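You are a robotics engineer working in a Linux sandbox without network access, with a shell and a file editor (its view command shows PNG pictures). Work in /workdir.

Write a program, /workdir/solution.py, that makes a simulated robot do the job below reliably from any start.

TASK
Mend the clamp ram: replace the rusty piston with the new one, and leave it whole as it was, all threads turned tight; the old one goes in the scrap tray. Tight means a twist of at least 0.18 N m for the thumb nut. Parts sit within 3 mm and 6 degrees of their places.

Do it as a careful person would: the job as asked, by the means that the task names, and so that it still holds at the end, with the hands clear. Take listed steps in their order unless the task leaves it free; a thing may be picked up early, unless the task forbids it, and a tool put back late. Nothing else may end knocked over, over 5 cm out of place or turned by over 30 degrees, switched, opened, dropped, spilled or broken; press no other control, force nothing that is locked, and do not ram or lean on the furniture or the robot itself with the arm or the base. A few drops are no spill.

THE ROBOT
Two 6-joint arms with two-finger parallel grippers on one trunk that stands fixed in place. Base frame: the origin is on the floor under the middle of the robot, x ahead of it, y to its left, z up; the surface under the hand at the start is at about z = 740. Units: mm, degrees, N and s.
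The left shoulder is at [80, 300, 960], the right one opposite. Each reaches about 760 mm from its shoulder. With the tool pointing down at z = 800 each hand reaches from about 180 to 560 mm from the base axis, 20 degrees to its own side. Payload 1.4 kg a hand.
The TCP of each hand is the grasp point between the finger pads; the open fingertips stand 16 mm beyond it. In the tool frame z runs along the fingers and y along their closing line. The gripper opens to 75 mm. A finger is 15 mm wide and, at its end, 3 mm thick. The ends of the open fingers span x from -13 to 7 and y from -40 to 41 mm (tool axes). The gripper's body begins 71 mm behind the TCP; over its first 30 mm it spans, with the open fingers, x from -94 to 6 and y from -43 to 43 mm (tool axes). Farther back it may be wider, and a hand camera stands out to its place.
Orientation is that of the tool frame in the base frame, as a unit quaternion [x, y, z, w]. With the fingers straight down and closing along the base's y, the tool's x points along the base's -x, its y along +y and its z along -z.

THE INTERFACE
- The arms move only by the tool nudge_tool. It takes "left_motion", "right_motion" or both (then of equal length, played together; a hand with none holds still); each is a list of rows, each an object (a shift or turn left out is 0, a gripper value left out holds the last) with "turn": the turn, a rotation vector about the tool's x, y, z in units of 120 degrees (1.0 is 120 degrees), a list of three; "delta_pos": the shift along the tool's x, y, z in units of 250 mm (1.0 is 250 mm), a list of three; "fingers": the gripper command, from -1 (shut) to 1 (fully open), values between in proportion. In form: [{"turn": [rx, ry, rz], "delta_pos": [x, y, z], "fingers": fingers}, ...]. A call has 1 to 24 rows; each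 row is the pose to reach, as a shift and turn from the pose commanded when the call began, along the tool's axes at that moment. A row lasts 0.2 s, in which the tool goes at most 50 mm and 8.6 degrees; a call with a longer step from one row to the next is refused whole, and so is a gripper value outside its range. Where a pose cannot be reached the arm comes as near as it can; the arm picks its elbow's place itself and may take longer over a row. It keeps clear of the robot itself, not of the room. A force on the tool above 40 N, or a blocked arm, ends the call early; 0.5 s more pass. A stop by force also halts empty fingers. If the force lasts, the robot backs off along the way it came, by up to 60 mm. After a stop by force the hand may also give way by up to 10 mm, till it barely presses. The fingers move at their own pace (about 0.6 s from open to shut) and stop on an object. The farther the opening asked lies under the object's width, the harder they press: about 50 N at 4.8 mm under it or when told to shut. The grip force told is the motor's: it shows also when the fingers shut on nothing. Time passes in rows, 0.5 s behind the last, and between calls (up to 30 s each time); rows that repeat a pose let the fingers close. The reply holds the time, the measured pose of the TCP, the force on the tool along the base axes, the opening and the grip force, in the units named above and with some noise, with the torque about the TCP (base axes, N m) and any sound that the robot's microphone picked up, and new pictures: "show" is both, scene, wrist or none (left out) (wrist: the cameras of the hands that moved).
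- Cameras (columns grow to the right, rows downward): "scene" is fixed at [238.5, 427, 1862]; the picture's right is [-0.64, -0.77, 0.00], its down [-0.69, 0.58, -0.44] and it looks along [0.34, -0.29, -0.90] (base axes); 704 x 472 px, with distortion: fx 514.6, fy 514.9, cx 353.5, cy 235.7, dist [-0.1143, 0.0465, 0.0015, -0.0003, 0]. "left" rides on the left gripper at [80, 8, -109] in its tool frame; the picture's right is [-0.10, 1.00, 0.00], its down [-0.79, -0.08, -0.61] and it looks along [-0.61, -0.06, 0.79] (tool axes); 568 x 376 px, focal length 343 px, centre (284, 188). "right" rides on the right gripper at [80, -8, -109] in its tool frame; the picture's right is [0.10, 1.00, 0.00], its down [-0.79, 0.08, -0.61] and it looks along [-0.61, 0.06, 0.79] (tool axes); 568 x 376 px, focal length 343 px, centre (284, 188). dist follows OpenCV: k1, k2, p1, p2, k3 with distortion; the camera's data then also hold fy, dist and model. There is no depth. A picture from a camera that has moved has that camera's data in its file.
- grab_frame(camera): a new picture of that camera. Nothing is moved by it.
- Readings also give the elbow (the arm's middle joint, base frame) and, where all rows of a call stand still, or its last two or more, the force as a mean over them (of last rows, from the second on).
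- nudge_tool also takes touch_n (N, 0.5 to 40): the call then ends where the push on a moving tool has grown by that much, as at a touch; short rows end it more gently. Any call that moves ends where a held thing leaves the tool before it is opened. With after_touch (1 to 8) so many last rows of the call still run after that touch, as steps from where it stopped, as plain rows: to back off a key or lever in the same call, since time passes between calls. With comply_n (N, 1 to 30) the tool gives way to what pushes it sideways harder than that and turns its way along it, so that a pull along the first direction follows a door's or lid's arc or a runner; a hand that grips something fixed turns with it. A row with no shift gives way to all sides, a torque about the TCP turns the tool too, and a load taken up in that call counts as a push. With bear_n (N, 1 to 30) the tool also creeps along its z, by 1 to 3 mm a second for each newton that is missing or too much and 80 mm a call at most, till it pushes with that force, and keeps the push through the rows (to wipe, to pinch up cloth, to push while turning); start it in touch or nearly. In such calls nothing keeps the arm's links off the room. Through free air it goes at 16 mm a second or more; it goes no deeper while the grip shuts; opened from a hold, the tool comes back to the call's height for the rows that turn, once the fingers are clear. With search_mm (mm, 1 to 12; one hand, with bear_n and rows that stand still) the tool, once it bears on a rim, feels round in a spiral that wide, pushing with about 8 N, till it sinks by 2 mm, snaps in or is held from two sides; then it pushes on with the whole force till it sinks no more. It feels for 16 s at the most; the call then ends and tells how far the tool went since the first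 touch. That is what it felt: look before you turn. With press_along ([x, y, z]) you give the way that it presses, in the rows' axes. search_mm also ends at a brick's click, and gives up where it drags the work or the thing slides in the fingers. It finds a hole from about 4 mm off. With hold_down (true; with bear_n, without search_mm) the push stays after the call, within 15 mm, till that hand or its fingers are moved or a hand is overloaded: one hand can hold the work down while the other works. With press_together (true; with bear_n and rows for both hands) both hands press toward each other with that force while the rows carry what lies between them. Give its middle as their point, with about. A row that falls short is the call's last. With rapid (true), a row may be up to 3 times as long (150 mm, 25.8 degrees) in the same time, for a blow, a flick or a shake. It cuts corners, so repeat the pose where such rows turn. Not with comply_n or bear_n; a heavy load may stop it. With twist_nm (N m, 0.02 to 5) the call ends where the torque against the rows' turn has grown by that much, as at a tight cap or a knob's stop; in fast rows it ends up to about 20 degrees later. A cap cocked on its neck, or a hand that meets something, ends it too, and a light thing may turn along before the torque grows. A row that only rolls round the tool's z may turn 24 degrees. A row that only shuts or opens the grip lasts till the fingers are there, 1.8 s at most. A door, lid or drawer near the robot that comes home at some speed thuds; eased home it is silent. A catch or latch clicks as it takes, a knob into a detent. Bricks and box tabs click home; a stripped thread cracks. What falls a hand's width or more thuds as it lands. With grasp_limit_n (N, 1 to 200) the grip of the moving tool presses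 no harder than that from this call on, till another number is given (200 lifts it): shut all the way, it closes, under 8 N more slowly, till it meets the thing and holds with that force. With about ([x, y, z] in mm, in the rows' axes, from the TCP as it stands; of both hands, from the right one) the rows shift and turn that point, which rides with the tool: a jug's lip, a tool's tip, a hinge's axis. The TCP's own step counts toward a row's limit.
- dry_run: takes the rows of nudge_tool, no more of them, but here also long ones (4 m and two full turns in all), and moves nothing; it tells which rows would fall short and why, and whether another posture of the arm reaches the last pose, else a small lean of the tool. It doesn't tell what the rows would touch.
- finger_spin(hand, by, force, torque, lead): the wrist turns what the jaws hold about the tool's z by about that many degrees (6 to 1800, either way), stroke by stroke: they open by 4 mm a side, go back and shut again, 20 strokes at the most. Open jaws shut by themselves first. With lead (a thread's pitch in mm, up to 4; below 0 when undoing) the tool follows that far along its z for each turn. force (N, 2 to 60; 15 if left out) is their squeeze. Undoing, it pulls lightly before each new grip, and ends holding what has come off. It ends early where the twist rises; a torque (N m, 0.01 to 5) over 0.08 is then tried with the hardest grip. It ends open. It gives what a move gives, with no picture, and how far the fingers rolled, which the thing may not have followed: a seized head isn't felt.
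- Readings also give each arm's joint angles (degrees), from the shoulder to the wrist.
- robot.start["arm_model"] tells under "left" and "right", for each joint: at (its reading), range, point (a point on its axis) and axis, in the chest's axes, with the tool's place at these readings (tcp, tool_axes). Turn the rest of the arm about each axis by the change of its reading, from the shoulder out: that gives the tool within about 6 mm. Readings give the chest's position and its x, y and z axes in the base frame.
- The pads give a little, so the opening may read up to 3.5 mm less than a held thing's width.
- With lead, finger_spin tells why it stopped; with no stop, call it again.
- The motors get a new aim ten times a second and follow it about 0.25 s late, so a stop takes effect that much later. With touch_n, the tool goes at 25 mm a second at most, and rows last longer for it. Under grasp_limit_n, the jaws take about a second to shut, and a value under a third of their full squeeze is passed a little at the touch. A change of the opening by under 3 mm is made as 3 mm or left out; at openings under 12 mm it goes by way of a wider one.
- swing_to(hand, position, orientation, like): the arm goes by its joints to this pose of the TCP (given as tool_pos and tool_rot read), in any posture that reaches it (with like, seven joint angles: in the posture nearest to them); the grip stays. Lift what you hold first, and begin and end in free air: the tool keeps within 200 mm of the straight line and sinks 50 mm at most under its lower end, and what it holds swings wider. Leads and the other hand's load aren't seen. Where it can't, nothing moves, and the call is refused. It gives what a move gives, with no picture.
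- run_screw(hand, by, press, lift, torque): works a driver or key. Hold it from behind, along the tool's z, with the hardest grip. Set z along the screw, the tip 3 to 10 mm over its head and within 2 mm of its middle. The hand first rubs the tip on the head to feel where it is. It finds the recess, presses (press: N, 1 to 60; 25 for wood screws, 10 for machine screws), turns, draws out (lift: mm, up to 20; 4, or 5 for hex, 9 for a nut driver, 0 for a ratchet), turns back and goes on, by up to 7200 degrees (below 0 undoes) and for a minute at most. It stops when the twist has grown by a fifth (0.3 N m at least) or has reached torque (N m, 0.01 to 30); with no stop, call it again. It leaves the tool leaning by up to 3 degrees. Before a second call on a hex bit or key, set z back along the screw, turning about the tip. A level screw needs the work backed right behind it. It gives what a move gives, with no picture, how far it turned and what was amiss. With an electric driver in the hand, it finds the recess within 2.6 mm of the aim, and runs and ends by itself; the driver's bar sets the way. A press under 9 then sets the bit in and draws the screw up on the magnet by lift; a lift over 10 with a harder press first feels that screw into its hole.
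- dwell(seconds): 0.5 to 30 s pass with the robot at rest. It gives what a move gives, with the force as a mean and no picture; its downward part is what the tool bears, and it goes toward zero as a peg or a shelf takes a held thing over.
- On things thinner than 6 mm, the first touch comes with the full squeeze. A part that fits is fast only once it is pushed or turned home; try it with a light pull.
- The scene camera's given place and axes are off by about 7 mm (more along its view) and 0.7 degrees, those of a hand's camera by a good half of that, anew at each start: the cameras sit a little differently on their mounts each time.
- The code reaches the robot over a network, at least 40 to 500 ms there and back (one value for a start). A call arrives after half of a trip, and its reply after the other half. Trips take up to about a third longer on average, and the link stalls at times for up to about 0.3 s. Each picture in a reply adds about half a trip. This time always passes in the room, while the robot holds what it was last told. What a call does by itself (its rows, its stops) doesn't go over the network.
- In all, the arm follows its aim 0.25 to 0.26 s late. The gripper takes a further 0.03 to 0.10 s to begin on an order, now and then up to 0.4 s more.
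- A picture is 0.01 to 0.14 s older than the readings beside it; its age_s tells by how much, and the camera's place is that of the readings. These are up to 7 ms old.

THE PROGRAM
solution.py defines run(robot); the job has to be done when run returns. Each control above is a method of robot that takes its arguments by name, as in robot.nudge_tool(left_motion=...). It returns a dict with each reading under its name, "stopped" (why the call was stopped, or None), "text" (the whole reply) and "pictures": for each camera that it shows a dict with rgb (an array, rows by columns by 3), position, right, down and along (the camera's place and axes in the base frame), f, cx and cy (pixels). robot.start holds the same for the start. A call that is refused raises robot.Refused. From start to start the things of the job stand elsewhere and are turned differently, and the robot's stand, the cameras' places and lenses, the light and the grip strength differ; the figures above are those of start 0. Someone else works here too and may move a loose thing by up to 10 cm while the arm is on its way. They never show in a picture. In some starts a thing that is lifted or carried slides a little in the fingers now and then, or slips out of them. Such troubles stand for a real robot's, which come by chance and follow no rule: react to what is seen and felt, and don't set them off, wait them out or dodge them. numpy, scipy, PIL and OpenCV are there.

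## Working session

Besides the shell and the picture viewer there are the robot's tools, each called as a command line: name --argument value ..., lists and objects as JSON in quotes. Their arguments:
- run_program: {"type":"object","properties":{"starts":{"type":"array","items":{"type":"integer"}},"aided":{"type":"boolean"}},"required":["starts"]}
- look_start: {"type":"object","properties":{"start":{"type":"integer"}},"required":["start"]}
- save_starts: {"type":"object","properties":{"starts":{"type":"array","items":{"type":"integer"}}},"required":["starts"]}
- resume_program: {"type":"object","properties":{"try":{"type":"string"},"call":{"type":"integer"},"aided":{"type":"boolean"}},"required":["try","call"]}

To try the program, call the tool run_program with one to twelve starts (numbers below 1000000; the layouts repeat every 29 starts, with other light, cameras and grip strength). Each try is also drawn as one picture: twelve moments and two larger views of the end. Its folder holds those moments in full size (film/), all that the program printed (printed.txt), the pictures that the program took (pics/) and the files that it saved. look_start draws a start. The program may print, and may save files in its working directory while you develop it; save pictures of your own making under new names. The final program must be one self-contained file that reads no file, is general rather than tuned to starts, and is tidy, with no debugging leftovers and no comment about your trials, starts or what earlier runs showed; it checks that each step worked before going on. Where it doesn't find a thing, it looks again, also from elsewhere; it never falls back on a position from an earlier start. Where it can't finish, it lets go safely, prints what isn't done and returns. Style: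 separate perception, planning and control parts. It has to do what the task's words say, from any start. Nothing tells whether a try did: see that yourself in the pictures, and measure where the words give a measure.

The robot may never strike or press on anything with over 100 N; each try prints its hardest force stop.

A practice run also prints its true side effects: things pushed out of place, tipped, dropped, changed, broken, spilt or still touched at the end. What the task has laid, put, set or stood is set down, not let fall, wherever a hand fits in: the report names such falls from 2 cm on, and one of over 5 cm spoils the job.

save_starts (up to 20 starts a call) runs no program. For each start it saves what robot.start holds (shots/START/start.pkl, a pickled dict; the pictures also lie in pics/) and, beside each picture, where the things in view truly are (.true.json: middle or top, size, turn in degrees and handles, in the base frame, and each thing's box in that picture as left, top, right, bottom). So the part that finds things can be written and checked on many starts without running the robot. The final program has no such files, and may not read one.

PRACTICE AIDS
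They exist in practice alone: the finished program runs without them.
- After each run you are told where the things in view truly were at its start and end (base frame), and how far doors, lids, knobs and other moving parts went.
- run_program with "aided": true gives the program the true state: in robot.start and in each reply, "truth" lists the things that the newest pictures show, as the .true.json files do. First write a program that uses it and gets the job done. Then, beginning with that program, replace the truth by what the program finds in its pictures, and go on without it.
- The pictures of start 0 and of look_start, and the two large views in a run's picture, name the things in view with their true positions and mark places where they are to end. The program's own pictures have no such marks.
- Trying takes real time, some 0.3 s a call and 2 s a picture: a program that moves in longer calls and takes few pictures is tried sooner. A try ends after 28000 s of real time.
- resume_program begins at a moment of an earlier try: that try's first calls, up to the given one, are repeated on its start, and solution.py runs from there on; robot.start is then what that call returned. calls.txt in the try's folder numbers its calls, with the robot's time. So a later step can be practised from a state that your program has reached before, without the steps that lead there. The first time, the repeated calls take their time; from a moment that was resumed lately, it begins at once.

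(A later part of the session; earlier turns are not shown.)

View /tmp/a.png

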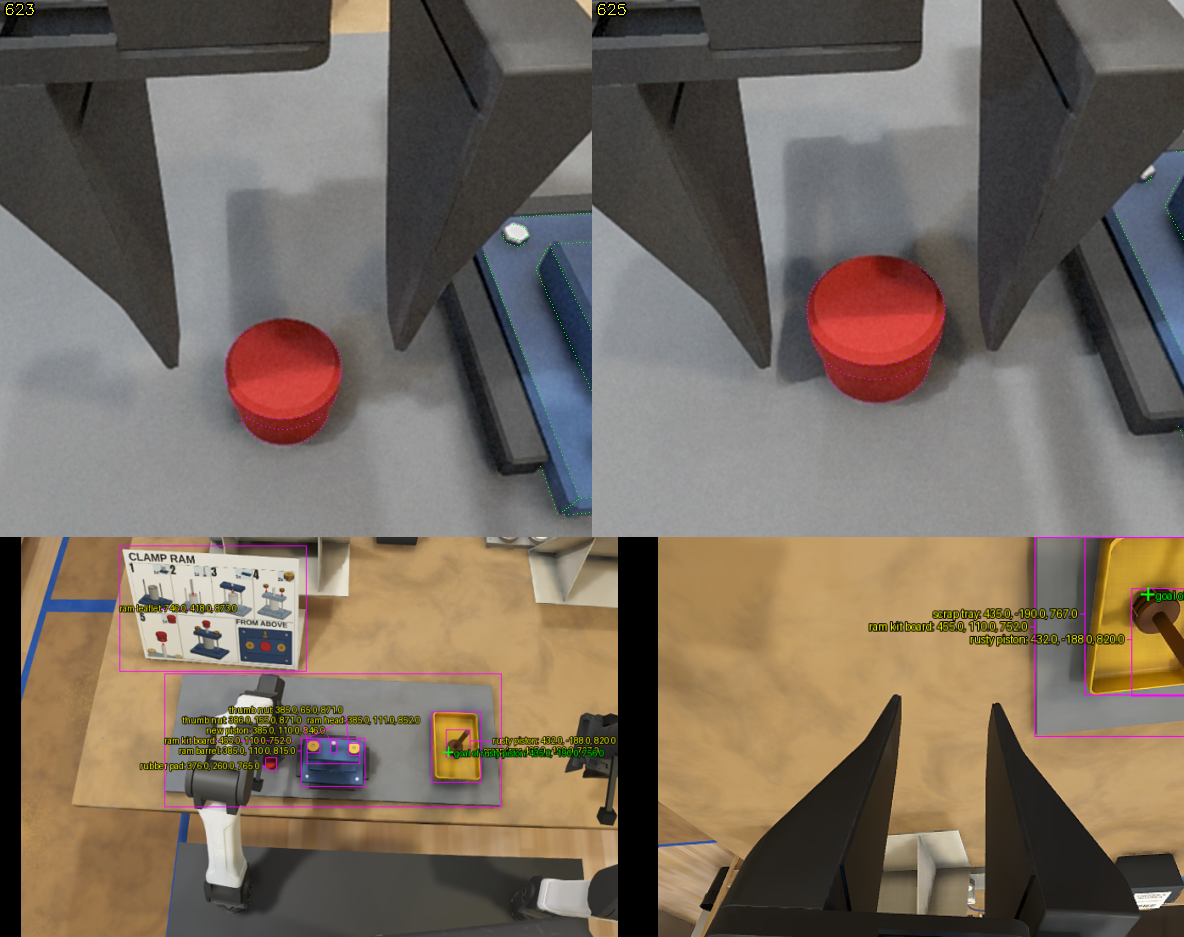

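```bash
cd /workdir/dev; wc -l *.py; cat mk.sh; cat a_geom.py b_model.py
```

```text
   157 a_geom.py
    88 b_model.py
    14 ba.py
    64 ba1.py
    16 ba2.py
    31 ba3.py
    38 base.py
   325 c_see.py
    16 crop.py
   314 d_plan.py
    51 dbg.py
    22 e1.py
    28 e2.py
    17 e3.py
   172 e_arm.py
   523 f_job.py
    65 fing.py
    54 geo1.py
    27 k1.py
    29 k2.py
    12 k3.py
    16 k4.py
    42 kin.py
    10 lg.py
    15 mont.py
   112 old_e_arm.py
   262 old_f_job.py
    31 ov.py
    21 reach.py
    14 t1.py
    13 t2.py
    21 t3.py
    10 t4.py
    12 t5.py
    11 t6.py
   110 trk.py
     4 x0.py
     2 x1.py
    14 x2.py
    28 x3.py
    44 x4.py
  2855 total
cat a_geom.py b_model.py c_see.py d_plan.py e_arm.py f_job.py dbg.py "$@" > ../solution.py
"""Mend the clamp ram: strip it, swap the rusty piston for the new one, and build it up again.

All places are kept in the ram's own frame (origin under its middle, on the board; y along its head).
The hand cameras fit solid models to their pictures, which both finds the parts and calibrates the arms.
"""
import functools
import itertools

import cv2
import numpy as np
from scipy.spatial.distance import cdist
from scipy.spatial.transform import Rotation

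# ======================================================================================================
# Geometry
# ======================================================================================================

UP = np.array([0.0, 0.0, 1.0])


def turn(vector):
    """Rotation matrix of a rotation vector given in degrees."""
    return cv2.Rodrigues(np.radians(np.asarray(vector, float)))[0]


def turn_vector(R):
    return np.degrees(Rotation.from_matrix(R).as_rotvec())


def pose(R=None, p=(0, 0, 0)):
    T = np.eye(4)
    if R is not None:
        T[:3, :3] = R
    T[:3, 3] = p
    return T


def inverse(T):
    return pose(T[:3, :3].T, -T[:3, :3].T @ T[:3, 3])


def apply(T, points):
    return np.asarray(points, float) @ T[:3, :3].T + T[:3, 3]


def shifted(T, shift):
    return pose(T[:3, :3], T[:3, 3] + shift)


def twist_pose(x):
    return pose(turn(x[3:]), x[:3])


def difference(A, B):
    """Shift (mm) and turn (degrees) that take pose B to pose A, along the outer frame's axes."""
    return np.r_[A[:3, 3] - B[:3, 3], turn_vector(A[:3, :3] @ B[:3, :3].T)]


def moved(T, x):
    return pose(turn(x[3:]) @ T[:3, :3], T[:3, 3] + x[:3])


def length(v):
    return float(np.linalg.norm(v))


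def wrap(angle, period=360.0):
    return (angle + period / 2) % period - period / 2


def heading_of(T):
    return float(np.degrees(np.arctan2(T[1, 0], T[0, 0])))


def tilt_of(T):
    return float(np.degrees(np.arccos(np.clip(T[2, 2], -1, 1))))


def nearest_axes(T, axes):
    """The axes of a pose, or the same turned half round its z, whichever are nearer to `axes`."""
    return T[:3, :3] if T[:3, 0] @ axes[:, 0] > 0 else T[:3, :3] @ turn([0, 0, 180])


def hand_axes(heading, lean=0.0):
    """Fingers down with the camera behind them, facing `heading`, tips swung forward by `lean`."""
    return turn([0, 0, heading]) @ turn([0, -lean, 0]) @ np.diag([-1.0, 1.0, -1.0])


def ramp(x, low, high):
    return np.clip((x - low) / (high - low), 0, 1)


class Solid:
    """An upright box or cylinder of one colour. The edges of a `blind` solid are not looked for."""

    def __init__(self, is_round, centre, half, heights, colour, blind=False):
        self.is_round, self.colour, self.blind = is_round, colour, blind
        self.centre = np.array([centre[0], centre[1], sum(heights) / 2])
        self.half = np.array([half[0], half[1], (heights[1] - heights[0]) / 2])

    def distance(self, points):
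        d = np.abs(points - self.centre) - self.half
        if self.is_round:
            d = np.c_[np.linalg.norm(points[:, :2] - self.centre[:2], axis=1) - self.half[0], d[:, 2]]
        return np.linalg.norm(np.maximum(d, 0), axis=1) + np.minimum(d.max(1), 0)

    def entry(self, origin, rays):
        """Depth (infinite at a miss) and face number where each ray enters the solid."""
        o = origin - self.centre
        with np.errstate(all="ignore"):
            a, b = (-self.half - o) / rays, (self.half - o) / rays
            near, far = np.minimum(a, b), np.maximum(a, b)
            if self.is_round:
                square, mixed = (rays[:, :2] ** 2).sum(1), rays[:, :2] @ o[:2]
                root = np.sqrt(mixed ** 2 - square * (o[:2] @ o[:2] - self.half[0] ** 2))
                near[:, :2], far[:, :2] = ((-mixed - root) / square)[:, None], ((root - mixed) / square)[:, None]
            depth = near.max(1)
            return np.where((depth < far.min(1)) & (depth > 0), depth, np.inf), near.argmax(1)

    def edges(self, eye, gap):
        """Points `gap` apart on the edges and on the outline seen from `eye`, and their tangents."""
        points, tangents, lines = [], [], []
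        if self.is_round:
            radius = self.half[0]
            t = np.linspace(0, 2 * np.pi, max(12, int(2 * np.pi * radius / gap)), endpoint=False)
            for z in (-self.half[2], self.half[2])[self.colour == "hole":]:
                points.append(np.c_[radius * np.cos(t), radius * np.sin(t), np.full(len(t), z)])
                tangents.append(np.c_[-np.sin(t), np.cos(t), 0 * t])
            e = eye[:2] - self.centre[:2]
            if length(e) > radius:
                for side in (-1, 1):
                    a = np.arctan2(e[1], e[0]) + side * np.arccos(radius / length(e))
                    lines.append((radius * np.array([np.cos(a), np.sin(a), 0]), 2))
        else:
            for axis in range(3):
                for signs in ((0, 1, 1), (0, 1, -1), (0, -1, 1), (0, -1, -1)):
                    lines.append((np.roll(signs, axis) * self.half, axis))
        for middle, axis in lines:
            count = max(2, int(2 * self.half[axis] / gap))
            t = (2 * (np.arange(count) + 0.5) / count - 1) * self.half[axis]
            points.append(middle + np.outer(t, np.eye(3)[axis]))
            tangents.append(np.tile(np.eye(3)[axis], (count, 1)))
        return np.vstack(points) + self.centre, np.vstack(tangents)


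def block(half_x, half_y, bottom, top, colour, at=(0, 0), blind=False):
    return Solid(False, at, (half_x, half_y), (bottom, top), colour, blind)


def drum(radius, bottom, top, colour, at=(0, 0), blind=False):
    return Solid(True, at, (radius, radius), (bottom, top), colour, blind)


def hole(radius, level, at=(0, 0)):
    return drum(radius, level - 0.02, level + 0.02, "hole", at)


# ======================================================================================================
# What the things are like (mm; each from its own foot)
# ======================================================================================================

STUD_Y, STUD_TOP, BARREL_TOP, BORE_FLOOR = 45.0, 127.0, 96.0, 30.0
HEAD_SPIGOT, HEAD_HEIGHT, NUT_HEIGHT, PAD_HEIGHT, PISTON_HEIGHT = 6.0, 20.8, 17.7, 25.0, 128.0
HEAD_SEAT = BARREL_TOP - HEAD_SPIGOT
NUT_SEAT = HEAD_SEAT + HEAD_HEIGHT
ROD_TOP = BORE_FLOOR + PISTON_HEIGHT
PAD_SEAT = 144.3

BARREL = [block(53.3, 73.3, 0, 14.8, "blue"), block(26.7, 57.1, 14.8, 27.5, "blue"),
          drum(23.75, 27.5, BARREL_TOP, "steel"), block(10, 4, 16, 26, "brass", (36, 0), blind=True)]
for _s in (-1, 1):
    BARREL += [drum(2.85, 27.5, STUD_TOP, "steel", (0, _s * STUD_Y)),
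               drum(4, 14.8, 18, "steel", (42.1, _s * 60)), drum(4, 14.8, 18, "steel", (-42.1, _s * 60)),
               block(6.5, 54.5, 0, 11.8, "dark", (_s * 61.5, 0), blind=True),
               block(39.5, 6.5, 0, 11.8, "dark", (0, _s * 81.5), blind=True)]
BARREL += [hole(20.95, BARREL_TOP)]
HEAD = [block(24.93, 57.4, HEAD_SPIGOT, HEAD_HEIGHT, "blue"), drum(19, 0, HEAD_SPIGOT, "blue", blind=True),
        hole(6.45, HEAD_HEIGHT), hole(3.4, HEAD_HEIGHT, (0, STUD_Y)), hole(3.4, HEAD_HEIGHT, (0, -STUD_Y))]
NUT = [drum(7.2, 0, 6.9, "brass"), drum(12.77, 6.9, NUT_HEIGHT, "brass"), hole(3.25, NUT_HEIGHT)]
PAD = [drum(14.75, 0, 16.4, "red"), drum(16.85, 16.4, 23.1, "red"), drum(14.5, 23.1, PAD_HEIGHT, "red", blind=True)]
OLD_PISTON, NEW_PISTON = ([drum(19, 0, 20.5, colour), drum(5.9, 20.5, 125.7, colour),
                           drum(4.45, 125.7, PISTON_HEIGHT, colour)] for colour in ("rust", "steel"))
NEW_PISTON += [drum(19.02, 3.7, 16.3, "ring")]
TRAY, TRAY_FLOOR = [block(55, 85, 0, 30, "yellow")], 4.0
BOARD_LEVEL, BOARD = 752.0, block(160, 410, -12, 0, "grey", (70, 0))
PITCH, THREAD_LENGTH = 1.0, 6.0

# The hand cameras in the tool frame, and one finger's outline from its root to its tip and back.
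MOUNT = {hand: pose(Rotation.from_matrix([[-0.0975 * side, -0.787, -0.6092], [0.9952, -0.077 * side, -0.0597 * side],
                                          [0, -0.6121, 0.7908]]).as_matrix(), (80, 7.8 * side, -109.1))
         for hand, side in (("left", 1), ("right", -1))}
FINGER = np.array([[6, 23.49, -49], [6, 20.71, -42], [6, 16.49, -32], [6, 11.42, -20], [6, 7.36, -10], [6, 5.64, 0],
                   [6, 4.19, 8], [6, 2.74, 16], [6, -0.03, 16], [-4.78, -0.03, 16], [-12.74, 0.07, 8],
                   [-19.68, 0.17, 0], [-29.04, 0.9, -10], [-38.03, 1.5, -20], [-46.8, 2.07, -30]])
PINCH, FULL_OPENING = np.array([-2.0, 0.0, 8.0]), 75.0
SLIDES = np.array([[0, 0, 0, 0, 0, 0], [0, 0, 6, 0, 0, 0], [0, 0, 0, 0, 8, 0], [0, 0, 0, 0, -8, 0]])


class Part:
    """A loose part: its shape, how it is gripped, its seat on the ram, and where it is known to be."""

    def __init__(self, name, solids, width, grip_height, seat=None, guided=0.0, is_round=True):
        self.name, self.solids, self.width, self.grip_height = name, solids, width, grip_height
        self.seat, self.guided, self.is_round = seat and pose(p=seat), guided, is_round
        self.height = max(solid.centre[2] + solid.half[2] for solid in solids)
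        self.radius = max(solid.half[0] if solid.is_round else length(solid.half[:2]) for solid in solids)
        self.pose, self.seated, self.thread, self.last_seen = self.seat, seat is not None, THREAD_LENGTH, None
        self.misfits = 0

    @property
    def body(self):
        return self.solids, self.pose

    def lose(self):
        self.last_seen, self.pose, self.seated = self.pose[:3, 3], None, False

    def sit(self, level=0.0):
        """Take it that the part is on the ram, so far above its seat."""
        self.pose, self.seated = shifted(self.seat, level * UP), True


class Scene:
    """What is known of the things. `guided` is how far above its seat a part is still on its rod or in its bore."""

    def __init__(self):
        self.pad = Part("rubber pad", PAD, 33.4, 17.5, (0, 0, PAD_SEAT), ROD_TOP - PAD_SEAT)
        self.nuts = [Part(f"{name} thumb nut", NUT, 25.4, 14.0, (0, y, NUT_SEAT), STUD_TOP - NUT_SEAT)
                     for name, y in (("left", STUD_Y), ("right", -STUD_Y))]
        self.head = Part("ram head", HEAD, 49.8, 14.5, (0, 0, HEAD_SEAT), ROD_TOP - HEAD_SEAT, is_round=False)
        self.old, self.new = (Part(name, solids, 11.4, 106.0, (0, 0, BORE_FLOOR), BARREL_TOP - BORE_FLOOR)
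                              for name, solids in (("rusty piston", OLD_PISTON), ("new piston", NEW_PISTON)))
        self.tray = Part("scrap tray", TRAY, 110.0, 0.0, is_round=False)
        self.new.pose, self.new.seated = None, False
        self.parts = [self.pad, *self.nuts, self.head, self.old, self.new, self.tray]

    def ram(self, but=None):
        return [(BARREL, np.eye(4))] + [part.body for part in self.parts if part.seated and part is not but]

    def loose(self, but=None):
        return [part.body for part in self.parts if not part.seated and part.pose is not None and part is not but]

    def bodies(self, but=None):
        return self.ram(but) + self.loose(but)
```

```bash
cd /workdir/dev; cat f_job.py
```

```text
class Robot:
    """Both arms with their cameras: getting about, and keeping the scene up to date."""

    def __init__(self, robot):
        self.robot, self.scene = robot, Scene()
        self.arms = {hand: Arm(robot, hand) for hand in ("left", "right")}
        self.in_the_way = set(self.arms)
        for arm in self.arms.values():
            picture = Picture(robot.start["pictures"][arm.hand])
            mount, fit = find_mount(picture, arm.mount, arm.opening)
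            arm.mount = mount if fit.share > 0.4 else arm.mount

    @property
    def models(self):
        return {hand: arm.model for hand, arm in self.arms.items()}

    def holder(self, part):
        return next((arm for arm in self.arms.values() if arm.part is part), None)

    def jolt(self):
        for model in self.models.values():
            model.jolt()

    # ---- getting about ----

    def travel(self, arm, goal, opening=None):
        points = hand_points(round(max(arm.opening, opening or 0)))
        if arm.part:
            points = np.vstack([points] + [apply(arm.hold, solid.edges(UP, 8)[0]) for solid in arm.part.solids])
        bodies = self.scene.bodies(but=arm.part) if arm.model.sightings else []
        arm.play(arm.spaced(route(arm.model, arm.want, goal, points, bodies), 25 if arm.part else 35), opening)

    def make_room(self, hand=None):
        """Send the arms to their sides, all but the one of this hand."""
        for other in sorted(self.in_the_way - {hand}, key=lambda name: self.arms[name].part is not None):
            arm, side = self.arms[other], 1 if other == "left" else -1
            self.travel(arm, arm.model.base @ pose(hand_axes(15 * side, 10), (310, 370 * side, 1010 + 60 * bool(arm.part))))
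            self.in_the_way.discard(other)

    def use(self, hand):
        """Make room for one arm to work, and return it."""
        self.make_room(hand)
        self.in_the_way.add(hand)
        if self.arms[hand].model.sightings < 2:
            self.calibrate(self.arms[hand])
        return self.arms[hand]

    def watchers(self, arm):
        """Bring the other hand's camera, if there is room, to where it sees the top of the ram from the side."""
        other = self.arms["left" if arm.hand == "right" else "right"]
        points = np.vstack([apply(arm.tool, hand_points(75)) + height * UP for height in (-80, -40, 0)])
        tool = sideline(other.model, 130 * UP, 1 if other.hand == "left" else -1, points)
        if tool is None:
            return []
        self.in_the_way.add(other.hand)
        self.travel(other, tool)
        return [other]

    def hover(self, arm, tool, opening):
        """Go to a pose over the ram, and make sure that the ram is where it is thought to be."""
        self.travel(arm, tool, opening)
        if not self.look(arm).sighted:
            self.check_ram(arm)
            self.travel(arm, tool, opening)

    # ---- looking ----

    def look(self, arm):
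        """Take a picture; calibrate by the ram where it shows, and measure what the hands hold."""
        picture = arm.picture()
        holders = [holder for holder in self.arms.values() if holder.part]
        for holder in holders:
            holder.part.pose = holder.load
        fit = fit_camera(picture, self.scene.ram(), self.scene.loose(), arm.mount, arm.model.sightings < 2)
        if fit:
            dbg('   sight', arm.hand, difference(picture.camera @ inverse(arm.mount), arm.tool))  # DBG
            arm.model.add(picture.q, picture.camera @ inverse(arm.mount), fit.covariance)
            picture.sighted = True
        for holder in holders:
            if holder is arm:
                picture.camera = arm.tool @ arm.mount
            if holder is arm or fit:
                self.measure_hold(holder, picture, [] if holder is arm else finger_bodies(holder.tool, holder.opening))
        return picture

    def measure_hold(self, arm, picture, fingers):
        tool, part = arm.tool, arm.part
        others, frame = self.scene.bodies(but=part) + fingers, tool @ pose(p=PINCH)
        doubt = arm.doubt + np.diag(np.square([0.5, 0.3, 0.5, 0.2, 0.4, 0.2]))
        found, fit = fit_part(picture, part, arm.load, others, frame, doubt)
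        if fit.share < 0.62:
            for slide in SLIDES:
                guess = frame @ twist_pose(slide) @ inverse(frame) @ arm.load
                other = fit_part(picture, part, guess, others, frame, [4, 0.7, 4, 1, 6, 1], (12, 8, 5, 3, 2, 2))
                if other[1].found > 1.1 * fit.found + 3:
                    found, fit = other
        dbg('   hold change', difference(found, arm.load))  # DBG
        if fit.share > 0.45:
            arm.hold, arm.doubt = inverse(tool) @ found, fit.covariance
        part.pose = arm.load
        dbg_true(self, part)  # DBG

    def overview(self, bodies):
        """Where the scene camera shows these bodies, in the base frame."""
        self.make_room()
        picture = Picture(self.robot.grab_frame(camera="scene")["pictures"]["scene"])
        picture.camera = picture.told_pose
        return [T for _, T in candidates(picture, bodies, (100, -600, 900, 700, BOARD_LEVEL), range(-90, 90, 10), 4)]

    def find_ram(self):
        for place in self.overview(self.scene.ram())[:3]:
            dbg('ram', place[:3, 3], heading_of(place))  # DBG
            for arm in self.arms.values():
                arm.model = Calibration(arm.kinematics, inverse(place))
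            try:
                self.use("left")
                return
            except Setback:
                self.make_room()
        raise Setback("the ram was not found")

    def calibrate(self, arm):
        for swing, distance in ((0, 340), (35, 300), (-35, 300), (0, 420), (60, 360)):
            if arm.model.sightings < 3:
                self.travel(arm, viewpoint(arm.model, 80 * UP, distance, swing))
                self.look(arm)
        if arm.model.sightings < 2:
            raise Setback(f"the {arm.hand} camera does not see the ram")

    def check_ram(self, arm):
        for swing in (0, 35):
            self.travel(arm, viewpoint(arm.model, 80 * UP, 340, swing))
            picture = self.look(arm)
            if picture.sighted:
                return picture
        self.find_ram()
        raise Setback("the ram had moved")

    def find_tray(self):
        places = self.overview([(TRAY, np.eye(4))])
        if not places:
            raise Setback("the scrap tray was not found")
        self.scene.tray.pose = self.arms["left"].model.nominal @ places[0]
        dbg('tray', self.scene.tray.pose[:3, 3])  # DBG

    def spot(self, picture, part, guess):
        """Keep the pose of a loose part if it is seen near the guess."""
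        found = fit_standing(picture, part, guess, self.scene.bodies(but=part))
        if found is not None:
            part.pose = found
            dbg_true(self, part)  # DBG
        return found is not None

    def locate(self, part):
        """Look for a part whose place is not known: where it was last, then all over the board."""
        if part.pose is not None:
            return
        targets = [np.array(place) for place in ((60, 250, 0), (120, 60, 0), (60, 380, 0), (60, -150, 0))]
        for target in targets if part.last_seen is None else [part.last_seen * [1, 1, 0]] + targets:
            arm = self.use("left" if target[1] > -80 else "right")
            self.travel(arm, viewpoint(arm.model, target, 400))
            picture = self.look(arm)
            yaws = (0,) if part.is_round else range(0, 180, 15)
            for score, guess in candidates(picture, [(part.solids, np.eye(4))], (-120, -440, 260, 440, 0), yaws):
                dbg('cand', score, guess[:3, 3])  # DBG
                if clearance(guess[None, :3, 3] + 15 * UP, self.scene.bodies()) > 5 and self.spot(picture, part, guess):
                    return
        raise Setback(f"the {part.name} was not found")

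    def level_of(self, picture, part, levels):
        level = fit_level(picture, part, levels, self.scene.bodies(but=part))
        dbg('   LEVEL', part.name, level)  # DBG
        dbg_true(self, part)  # DBG
        return level


class Fitter(Robot):
    """Takes parts, puts them down, fits them to the ram and turns its nuts."""

    # ---- taking and putting ----

    def reach_down(self, arm, goal):
        """Lower the open hand from straight above to `goal`."""
        arm.settle(pose(goal[:3, :3], np.r_[goal[:2, 3], arm.tool[2, 3]]), PINCH, (2.5, 8, 2, 3), 3)
        arm.go(goal, pace=8, free=False)
        if arm.lag[2] > 8:
            raise Setback("the fingers met something")
        arm.accept()

    def pick(self, part, goal=None, rise=0.0):
        """Take a part so that it can be put at `goal` from `rise` above; returns the arm that holds it."""
        if self.holder(part):
            return self.use(self.holder(part).hand)
        self.locate(part)
        plan = best_grasp(self.models, self.scene, part, goal, rise)
        arm = plan and self.use(plan[0])
        plan = plan and (best_grasp({arm.hand: arm.model}, self.scene, part, goal, rise) or plan)
        if not plan:
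            raise Setback(f"no hand can get at the {part.name}")
        _, hold, tool = plan
        axes, above = (tool @ hold)[:3, :3], (part.height - part.grip_height + 25) * UP
        dbg('PICK', part.name, arm.hand, heading_of(tool[:, 1:]) - 90, 180 - tilt_of(tool))  # DBG

        def sighted():
            picture = self.look(arm)
            if not part.seated and not self.spot(picture, part, part.pose):
                part.lose()
                raise Setback(f"the {part.name} is not where it was")
            return pose(axes if part.is_round else nearest_axes(part.pose, axes), part.pose[:3, 3]) @ inverse(hold)

        if part.seated:
            self.hover(arm, shifted(tool, above), room_for(part))
        else:
            self.travel(arm, viewpoint(arm.model, apply(part.pose, part.height / 3 * UP), 260 + part.height / 2))
            self.travel(arm, shifted(sighted(), above), room_for(part))
            tool = sighted()
        self.reach_down(arm, tool)
        tool = sighted()
        arm.settle(tool, PINCH, (1.5, 2, 1.2, 1.5), 4)
        arm.hold = inverse(arm.tool) @ tool @ hold
        arm.hold[1, 3] = hold[1, 3]
        arm.doubt = np.diag(np.square([2, 0.5, 2, 0.7, 1.5, 1]))
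        arm.grip(0)
        self.jolt()
        arm.check_grip(part)
        guided, was = part.guided * part.seated, (part.pose, part.seated)
        arm.part, part.seated = part, False
        if not self.lift(arm, guided):
            arm.part, (part.pose, part.seated) = None, was
            raise Setback(f"the {part.name} does not come off")
        self.look(arm)
        return arm

    def lift(self, arm, guided):
        """Pull the held part up in stages, off what guides it. Returns whether it came."""
        for height in (18, guided / 2 + 2, guided / 2 + 2) if guided > 20 else (18, guided + 4):
            arm.rise(height, 6, free=False)
            for radius in (1, 2):
                if arm.lag[2] < -13:
                    arm.wiggle(radius, radius / 2)
            dbg('   lift lag', arm.lag)  # DBG
            if arm.lag[2] < -13:
                return False
        arm.accept()
        return True

    def lower(self, arm, place, depth):
        """Press the held part toward `depth` under `place`; returns how far above `place` it comes to rest."""
        arm.go(shifted(arm.tool_for(place), -depth * UP), pace=4, free=False)
        dbg('   lower', difference(arm.load, place)[:5], 'lag', arm.lag[:3])  # DBG
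        return arm.load[2, 3] - place[2, 3]

    def release(self, arm):
        arm.relax()
        part, arm.part = arm.part, None
        part.pose = pose(turn([0, 0, heading_of(arm.load)]), arm.load[:3, 3])
        arm.grip(room_for(part))
        arm.rise(part.height - part.grip_height + 35)

    def ground(self, arm, tool, height, colours):
        """Hold the part over where `tool` puts it; returns how much of the ground round there has these colours."""
        part, place = arm.part, tool @ arm.hold
        self.travel(arm, shifted(tool, height * UP))
        picture = self.look(arm)
        points = apply(place, drum(min(part.radius + 8, 40), 0, 0, "none").edges(UP, 5)[0])
        share = colour_share(picture, points, self.scene.ram() + [part.body], colours)
        dbg('   ground', share)  # DBG
        return share

    def set_down(self, arm, place):
        part = arm.part
        arm.settle(shifted(arm.tool_for(place), 18 * UP), arm.hold[:3, 3], (3, 4, 1.2, 3), 4)
        for depth in (10, 18, 26):
            rest = self.lower(arm, place, depth)
            if rest > 9:
                raise Setback(f"the {part.name} met something")
            if rest + depth > 6:
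                break
        self.release(arm)
        return self.spot(self.look(arm), part, part.pose)

    def park(self, part):
        arm = self.pick(part)
        for tool in itertools.islice(parking_places(arm.model, self.scene, part, arm.hold), 0, 60, 6):
            place = tool @ arm.hold
            if (self.ground(arm, tool, 30, ("red", "brass", "blue")) or 0) < 0.15:
                if not self.set_down(arm, place):
                    part.lose()
                    raise Setback(f"the {part.name} is not where it was put")
                return
        raise Setback(f"there is no room for the {part.name}")

    def scrap(self, part):
        tray = self.scene.tray
        if tray.pose is None:
            self.find_tray()
        place = shifted(tray.pose, TRAY_FLOOR * UP)
        arm = self.pick(part, place, 60)
        stance = best_stance(arm.model, part, arm.hold, place, 60, self.scene.bodies(but=part))
        if not stance:
            self.park(part)
            raise Setback(f"the {part.name} has to be taken anew")
        place = stance[1] @ arm.hold
        share = self.ground(arm, stance[1], 55, ("yellow",))
        if share is not None and share < 0.6:
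            tray.lose()
            raise Setback("the scrap tray is not where it was")
        self.set_down(arm, place)

    # ---- fitting ----

    def align(self, arm, eyes, level):
        """Hold the part still at that height over its seat."""
        for height, slack in ((level + 3, (2, 3, 1, 1)), (level, (0.8, 2, 0.7, 0.6))):
            for eye in eyes:
                self.look(eye)
            arm.settle(arm.tool_for(shifted(arm.part.seat, height * UP)), arm.hold[:3, 3], slack)

    def work_in(self, arm, level, depth, wanted, wiggles):
        """Press the held part to `depth` under `level`, and wiggle it till it has come under `wanted`."""
        seat = arm.part.seat
        self.lower(arm, shifted(seat, level * UP), depth)
        for radius, swing in wiggles:
            if arm.load[2, 3] - seat[2, 3] >= wanted:
                arm.wiggle(radius, swing)
                dbg('   wiggle', radius, difference(arm.load, seat)[:5])  # DBG
        return arm.load[2, 3] - seat[2, 3] < wanted

    def fit(self, part):
        """Put a part on the ram; a nut is left lying on its thread."""
        self.locate(part)
        if part.seated:
            return
        arm = self.pick(part, part.seat, part.guided)
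        stance = best_stance(arm.model, part, arm.hold, part.seat, part.guided + 20, self.scene.bodies(but=part))
        if not stance:
            self.park(part)
            raise Setback(f"the {part.name} has to be taken anew")
        self.travel(arm, shifted(stance[1], (part.guided + 20) * UP))
        eyes = [arm] + (self.watchers(arm) if part.guided > 30 or part.misfits else [])
        self.align(arm, eyes, part.guided + 6)
        rest, sizes = THREAD_LENGTH * (part in self.scene.nuts), (1, 1.7, 2.4, 3.1, 3.8)
        rims = [(part.guided, [(size, 0) for size in sizes])]
        if part is self.scene.head:
            rims.append((STUD_TOP - BARREL_TOP, [(size / 3, size) for size in sizes]))
        if not (all(self.work_in(arm, rim, 11, rim - 4.5, wiggles) for rim, wiggles in rims)
                and any(self.work_in(arm, rest, depth, rest + 2.2, ((1, 0.5), (1.5, 1))) for depth in (10, 20, 35))):
            part.misfits += 1
            arm.relax()
            self.lift(arm, max(part.seat[2, 3] + part.guided - arm.load[2, 3], 0))
            if part.misfits % 2 == 0:
                self.park(part)
            raise Setback(f"the {part.name} did not go in")
        self.release(arm)
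        self.jolt()
        part.sit(rest)
        part.thread = 0.0
        level = self.level_of(self.look(eyes[-1]), part, (rest,))
        if level is None or abs(level - rest) > 2:
            level = self.level_of(self.check_ram(self.use(arm.hand)), part, (rest,))
        if level is None or abs(level - rest) > 2:
            part.lose()
            raise Setback(f"the {part.name} is not seen in its place")

    # ---- turning the nuts ----

    def reach_nut(self, nut, way):
        """Put open fingers round a nut; returns the arm and the tool poses of a stroke (`way` 1 undoes it)."""
        plan = best_strokes(self.models, self.scene, nut)
        if not plan:
            raise Setback(f"no hand can turn the {nut.name}")
        arm = self.use(plan[0])
        tools = (best_strokes({arm.hand: arm.model}, self.scene, nut) or plan)[1][::way]
        middle, level = len(tools) // 2, nut.pose[2, 3] - nut.seat[2, 3]
        self.hover(arm, shifted(tools[middle], (level + 30) * UP), nut.width + 14)
        self.reach_down(arm, shifted(tools[middle], level * UP))
        self.look(arm)
        arm.settle(shifted(tools[middle], level * UP), PINCH, (1.5, 2, 1.2, 3), 4)
        arm.sweep(tools[middle::-1], level, nut.width + 11)
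        return arm, tools

    def stroke(self, arm, nut, tools, way):
        """Grip the nut, turn it through the tool poses, let go and turn back."""
        rise = way * PITCH * (len(tools) - 1) / 36
        level = np.clip(THREAD_LENGTH - nut.thread + rise / 2, 0, THREAD_LENGTH) - (way < 0)
        arm.sweep(tools, level, 0)
        arm.check_grip(nut)
        nut.thread -= rise
        nut.sit(np.clip(THREAD_LENGTH - nut.thread, 0, THREAD_LENGTH))
        arm.sweep(tools[::-1], level, nut.width + 11)

    def unscrew(self, nut):
        arm, tools = self.reach_nut(nut, 1)
        nut.thread = max(nut.thread, 0.8)
        while nut.thread > -0.4:
            self.stroke(arm, nut, tools, 1)
        self.jolt()

    def run_down(self, nut):
        """Turn a nut down till it just meets the head; one nut drawn tight alone would tip the head."""
        arm, tools = self.reach_nut(nut, -1)
        for _ in range(22):
            steps = int((THREAD_LENGTH - 0.2 - nut.thread) / PITCH * 36)
            if steps < 7:
                return
            self.stroke(arm, nut, tools[:steps + 1], -1)
            if 3 < nut.thread < THREAD_LENGTH - 0.5:
                level = self.level_of(self.look(arm), nut, np.arange(THREAD_LENGTH - nut.thread, THREAD_LENGTH + 1, 2))
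                if level is not None:
                    nut.thread = THREAD_LENGTH - level
                    nut.sit(level)
        raise Setback(f"the {nut.name} does not go down its thread")

    def tighten(self, nut):
        """Turn a nut in small steps till the wrist feels it tight; returns how far the hand turned."""
        arm, tools = self.reach_nut(nut, -1)
        twists, total = [], 0
        for _ in range(4):
            arm.grip(0)
            arm.check_grip(nut)
            start, angle = inverse(nut.seat) @ arm.tool, 0
            while angle < 10 * len(tools) - 25 and not is_tight(twists):
                angle += 12 if not twists or max(twists[-3:]) < 0.2 else 6
                arm.go(nut.seat @ pose(turn([0, 0, -angle])) @ start, free=False)
                twists.append(arm.torque[2])
            total += angle
            dbg('   twists', total, np.array(twists))  # DBG
            arm.relax()
            self.jolt()
            if is_tight(twists):
                arm.grip(nut.width + 11)
                nut.thread = THREAD_LENGTH
                nut.sit()
                return total
            arm.sweep(tools[angle // 10::-1], -0.5, nut.width + 11)
        raise Setback(f"the {nut.name} does not get tight")


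def is_tight(twists):
    """Whether these twists (N m, as read, with the wrist's friction in them) show a tight nut."""
    twists = np.array(twists)
    return (twists > 0.55).any() or (twists > 0.43).sum() >= 2 or (twists > 0.34).sum() >= 10


class Job(Fitter):
    """The steps of the repair, each tried again after a setback."""

    ATTEMPTS = 7

    def steps(self):
        scene = self.scene
        steps = [("find the ram", self.find_ram), ("find the scrap tray", self.find_tray),
                 ("find the new piston", functools.partial(self.locate, scene.new))]
        steps += [(f"take off the {part.name}", functools.partial(self.take_off, part))
                  for part in (scene.pad, *scene.nuts, scene.head)]
        steps += [("put the rusty piston in the scrap tray", functools.partial(self.scrap, scene.old))]
        steps += [(f"fit the {part.name}", functools.partial(self.fit, part)) for part in (scene.new, scene.head)]
        for nut in scene.nuts:
            steps += [(f"fit the {nut.name}", functools.partial(self.fit, nut)),
                      (f"run down the {nut.name}", functools.partial(self.run_down, nut))]
        return steps + [("tighten the thumb nuts", self.tighten_nuts),
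                        ("fit the rubber pad", functools.partial(self.fit, scene.pad)),
                        ("check the ram", self.inspect)]

    def take_off(self, part):
        self.locate(part)
        if part.seated and part in self.scene.nuts:
            self.unscrew(part)
        if part.seated or self.holder(part):
            self.park(part)

    def tighten_nuts(self):
        """Tighten the nuts by turns, till one is found still tight."""
        for count, nut in enumerate(self.scene.nuts[::-1] * 3):
            if self.tighten(nut) < 60 and count >= 2:
                return

    def inspect(self):
        picture = self.check_ram(self.use("left"))
        for part in (self.scene.head, *self.scene.nuts, self.scene.pad):
            level = self.level_of(picture, part, (0,))
            if level is not None and abs(level) > 2.5:
                raise Setback(f"the {part.name} sits {level:.0f} mm high")

    def recover(self):
        """Take the push off the arms, note what has been lost, and let go of what is not carried."""
        for hand in self.in_the_way:
            arm = self.arms[hand]
            if arm.part and arm.opening < 4:
                arm.part.pose = arm.load
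                arm.part.lose()
                arm.part = None
            arm.relax()
            if not arm.part and arm.squeeze > 5:
                arm.grip(arm.opening + 14)

    def attempt(self, step):
        for count in range(self.ATTEMPTS):
            try:
                if count:
                    self.recover()
                step()
                return True
            except Setback as setback:
                print("Setback:", setback)
        return False

    def put_away(self):
        for arm in self.arms.values():
            if arm.part:
                self.park(arm.part)
        self.make_room()

    def do(self):
        steps = self.steps()
        while steps and self.attempt(steps[0][1]):
            dbg('DONE', steps[0][0], self.arms['left'].reply['time'], self.arms['right'].reply['time'])  # DBG
            steps.pop(0)
            dbg_checkpoint(str(len(steps)), self)  # DBG
        self.attempt(lambda: (self.recover(), self.put_away()))
        print("Not done: " + "; ".join(name for name, _ in steps) if steps else "The ram is mended.")
```

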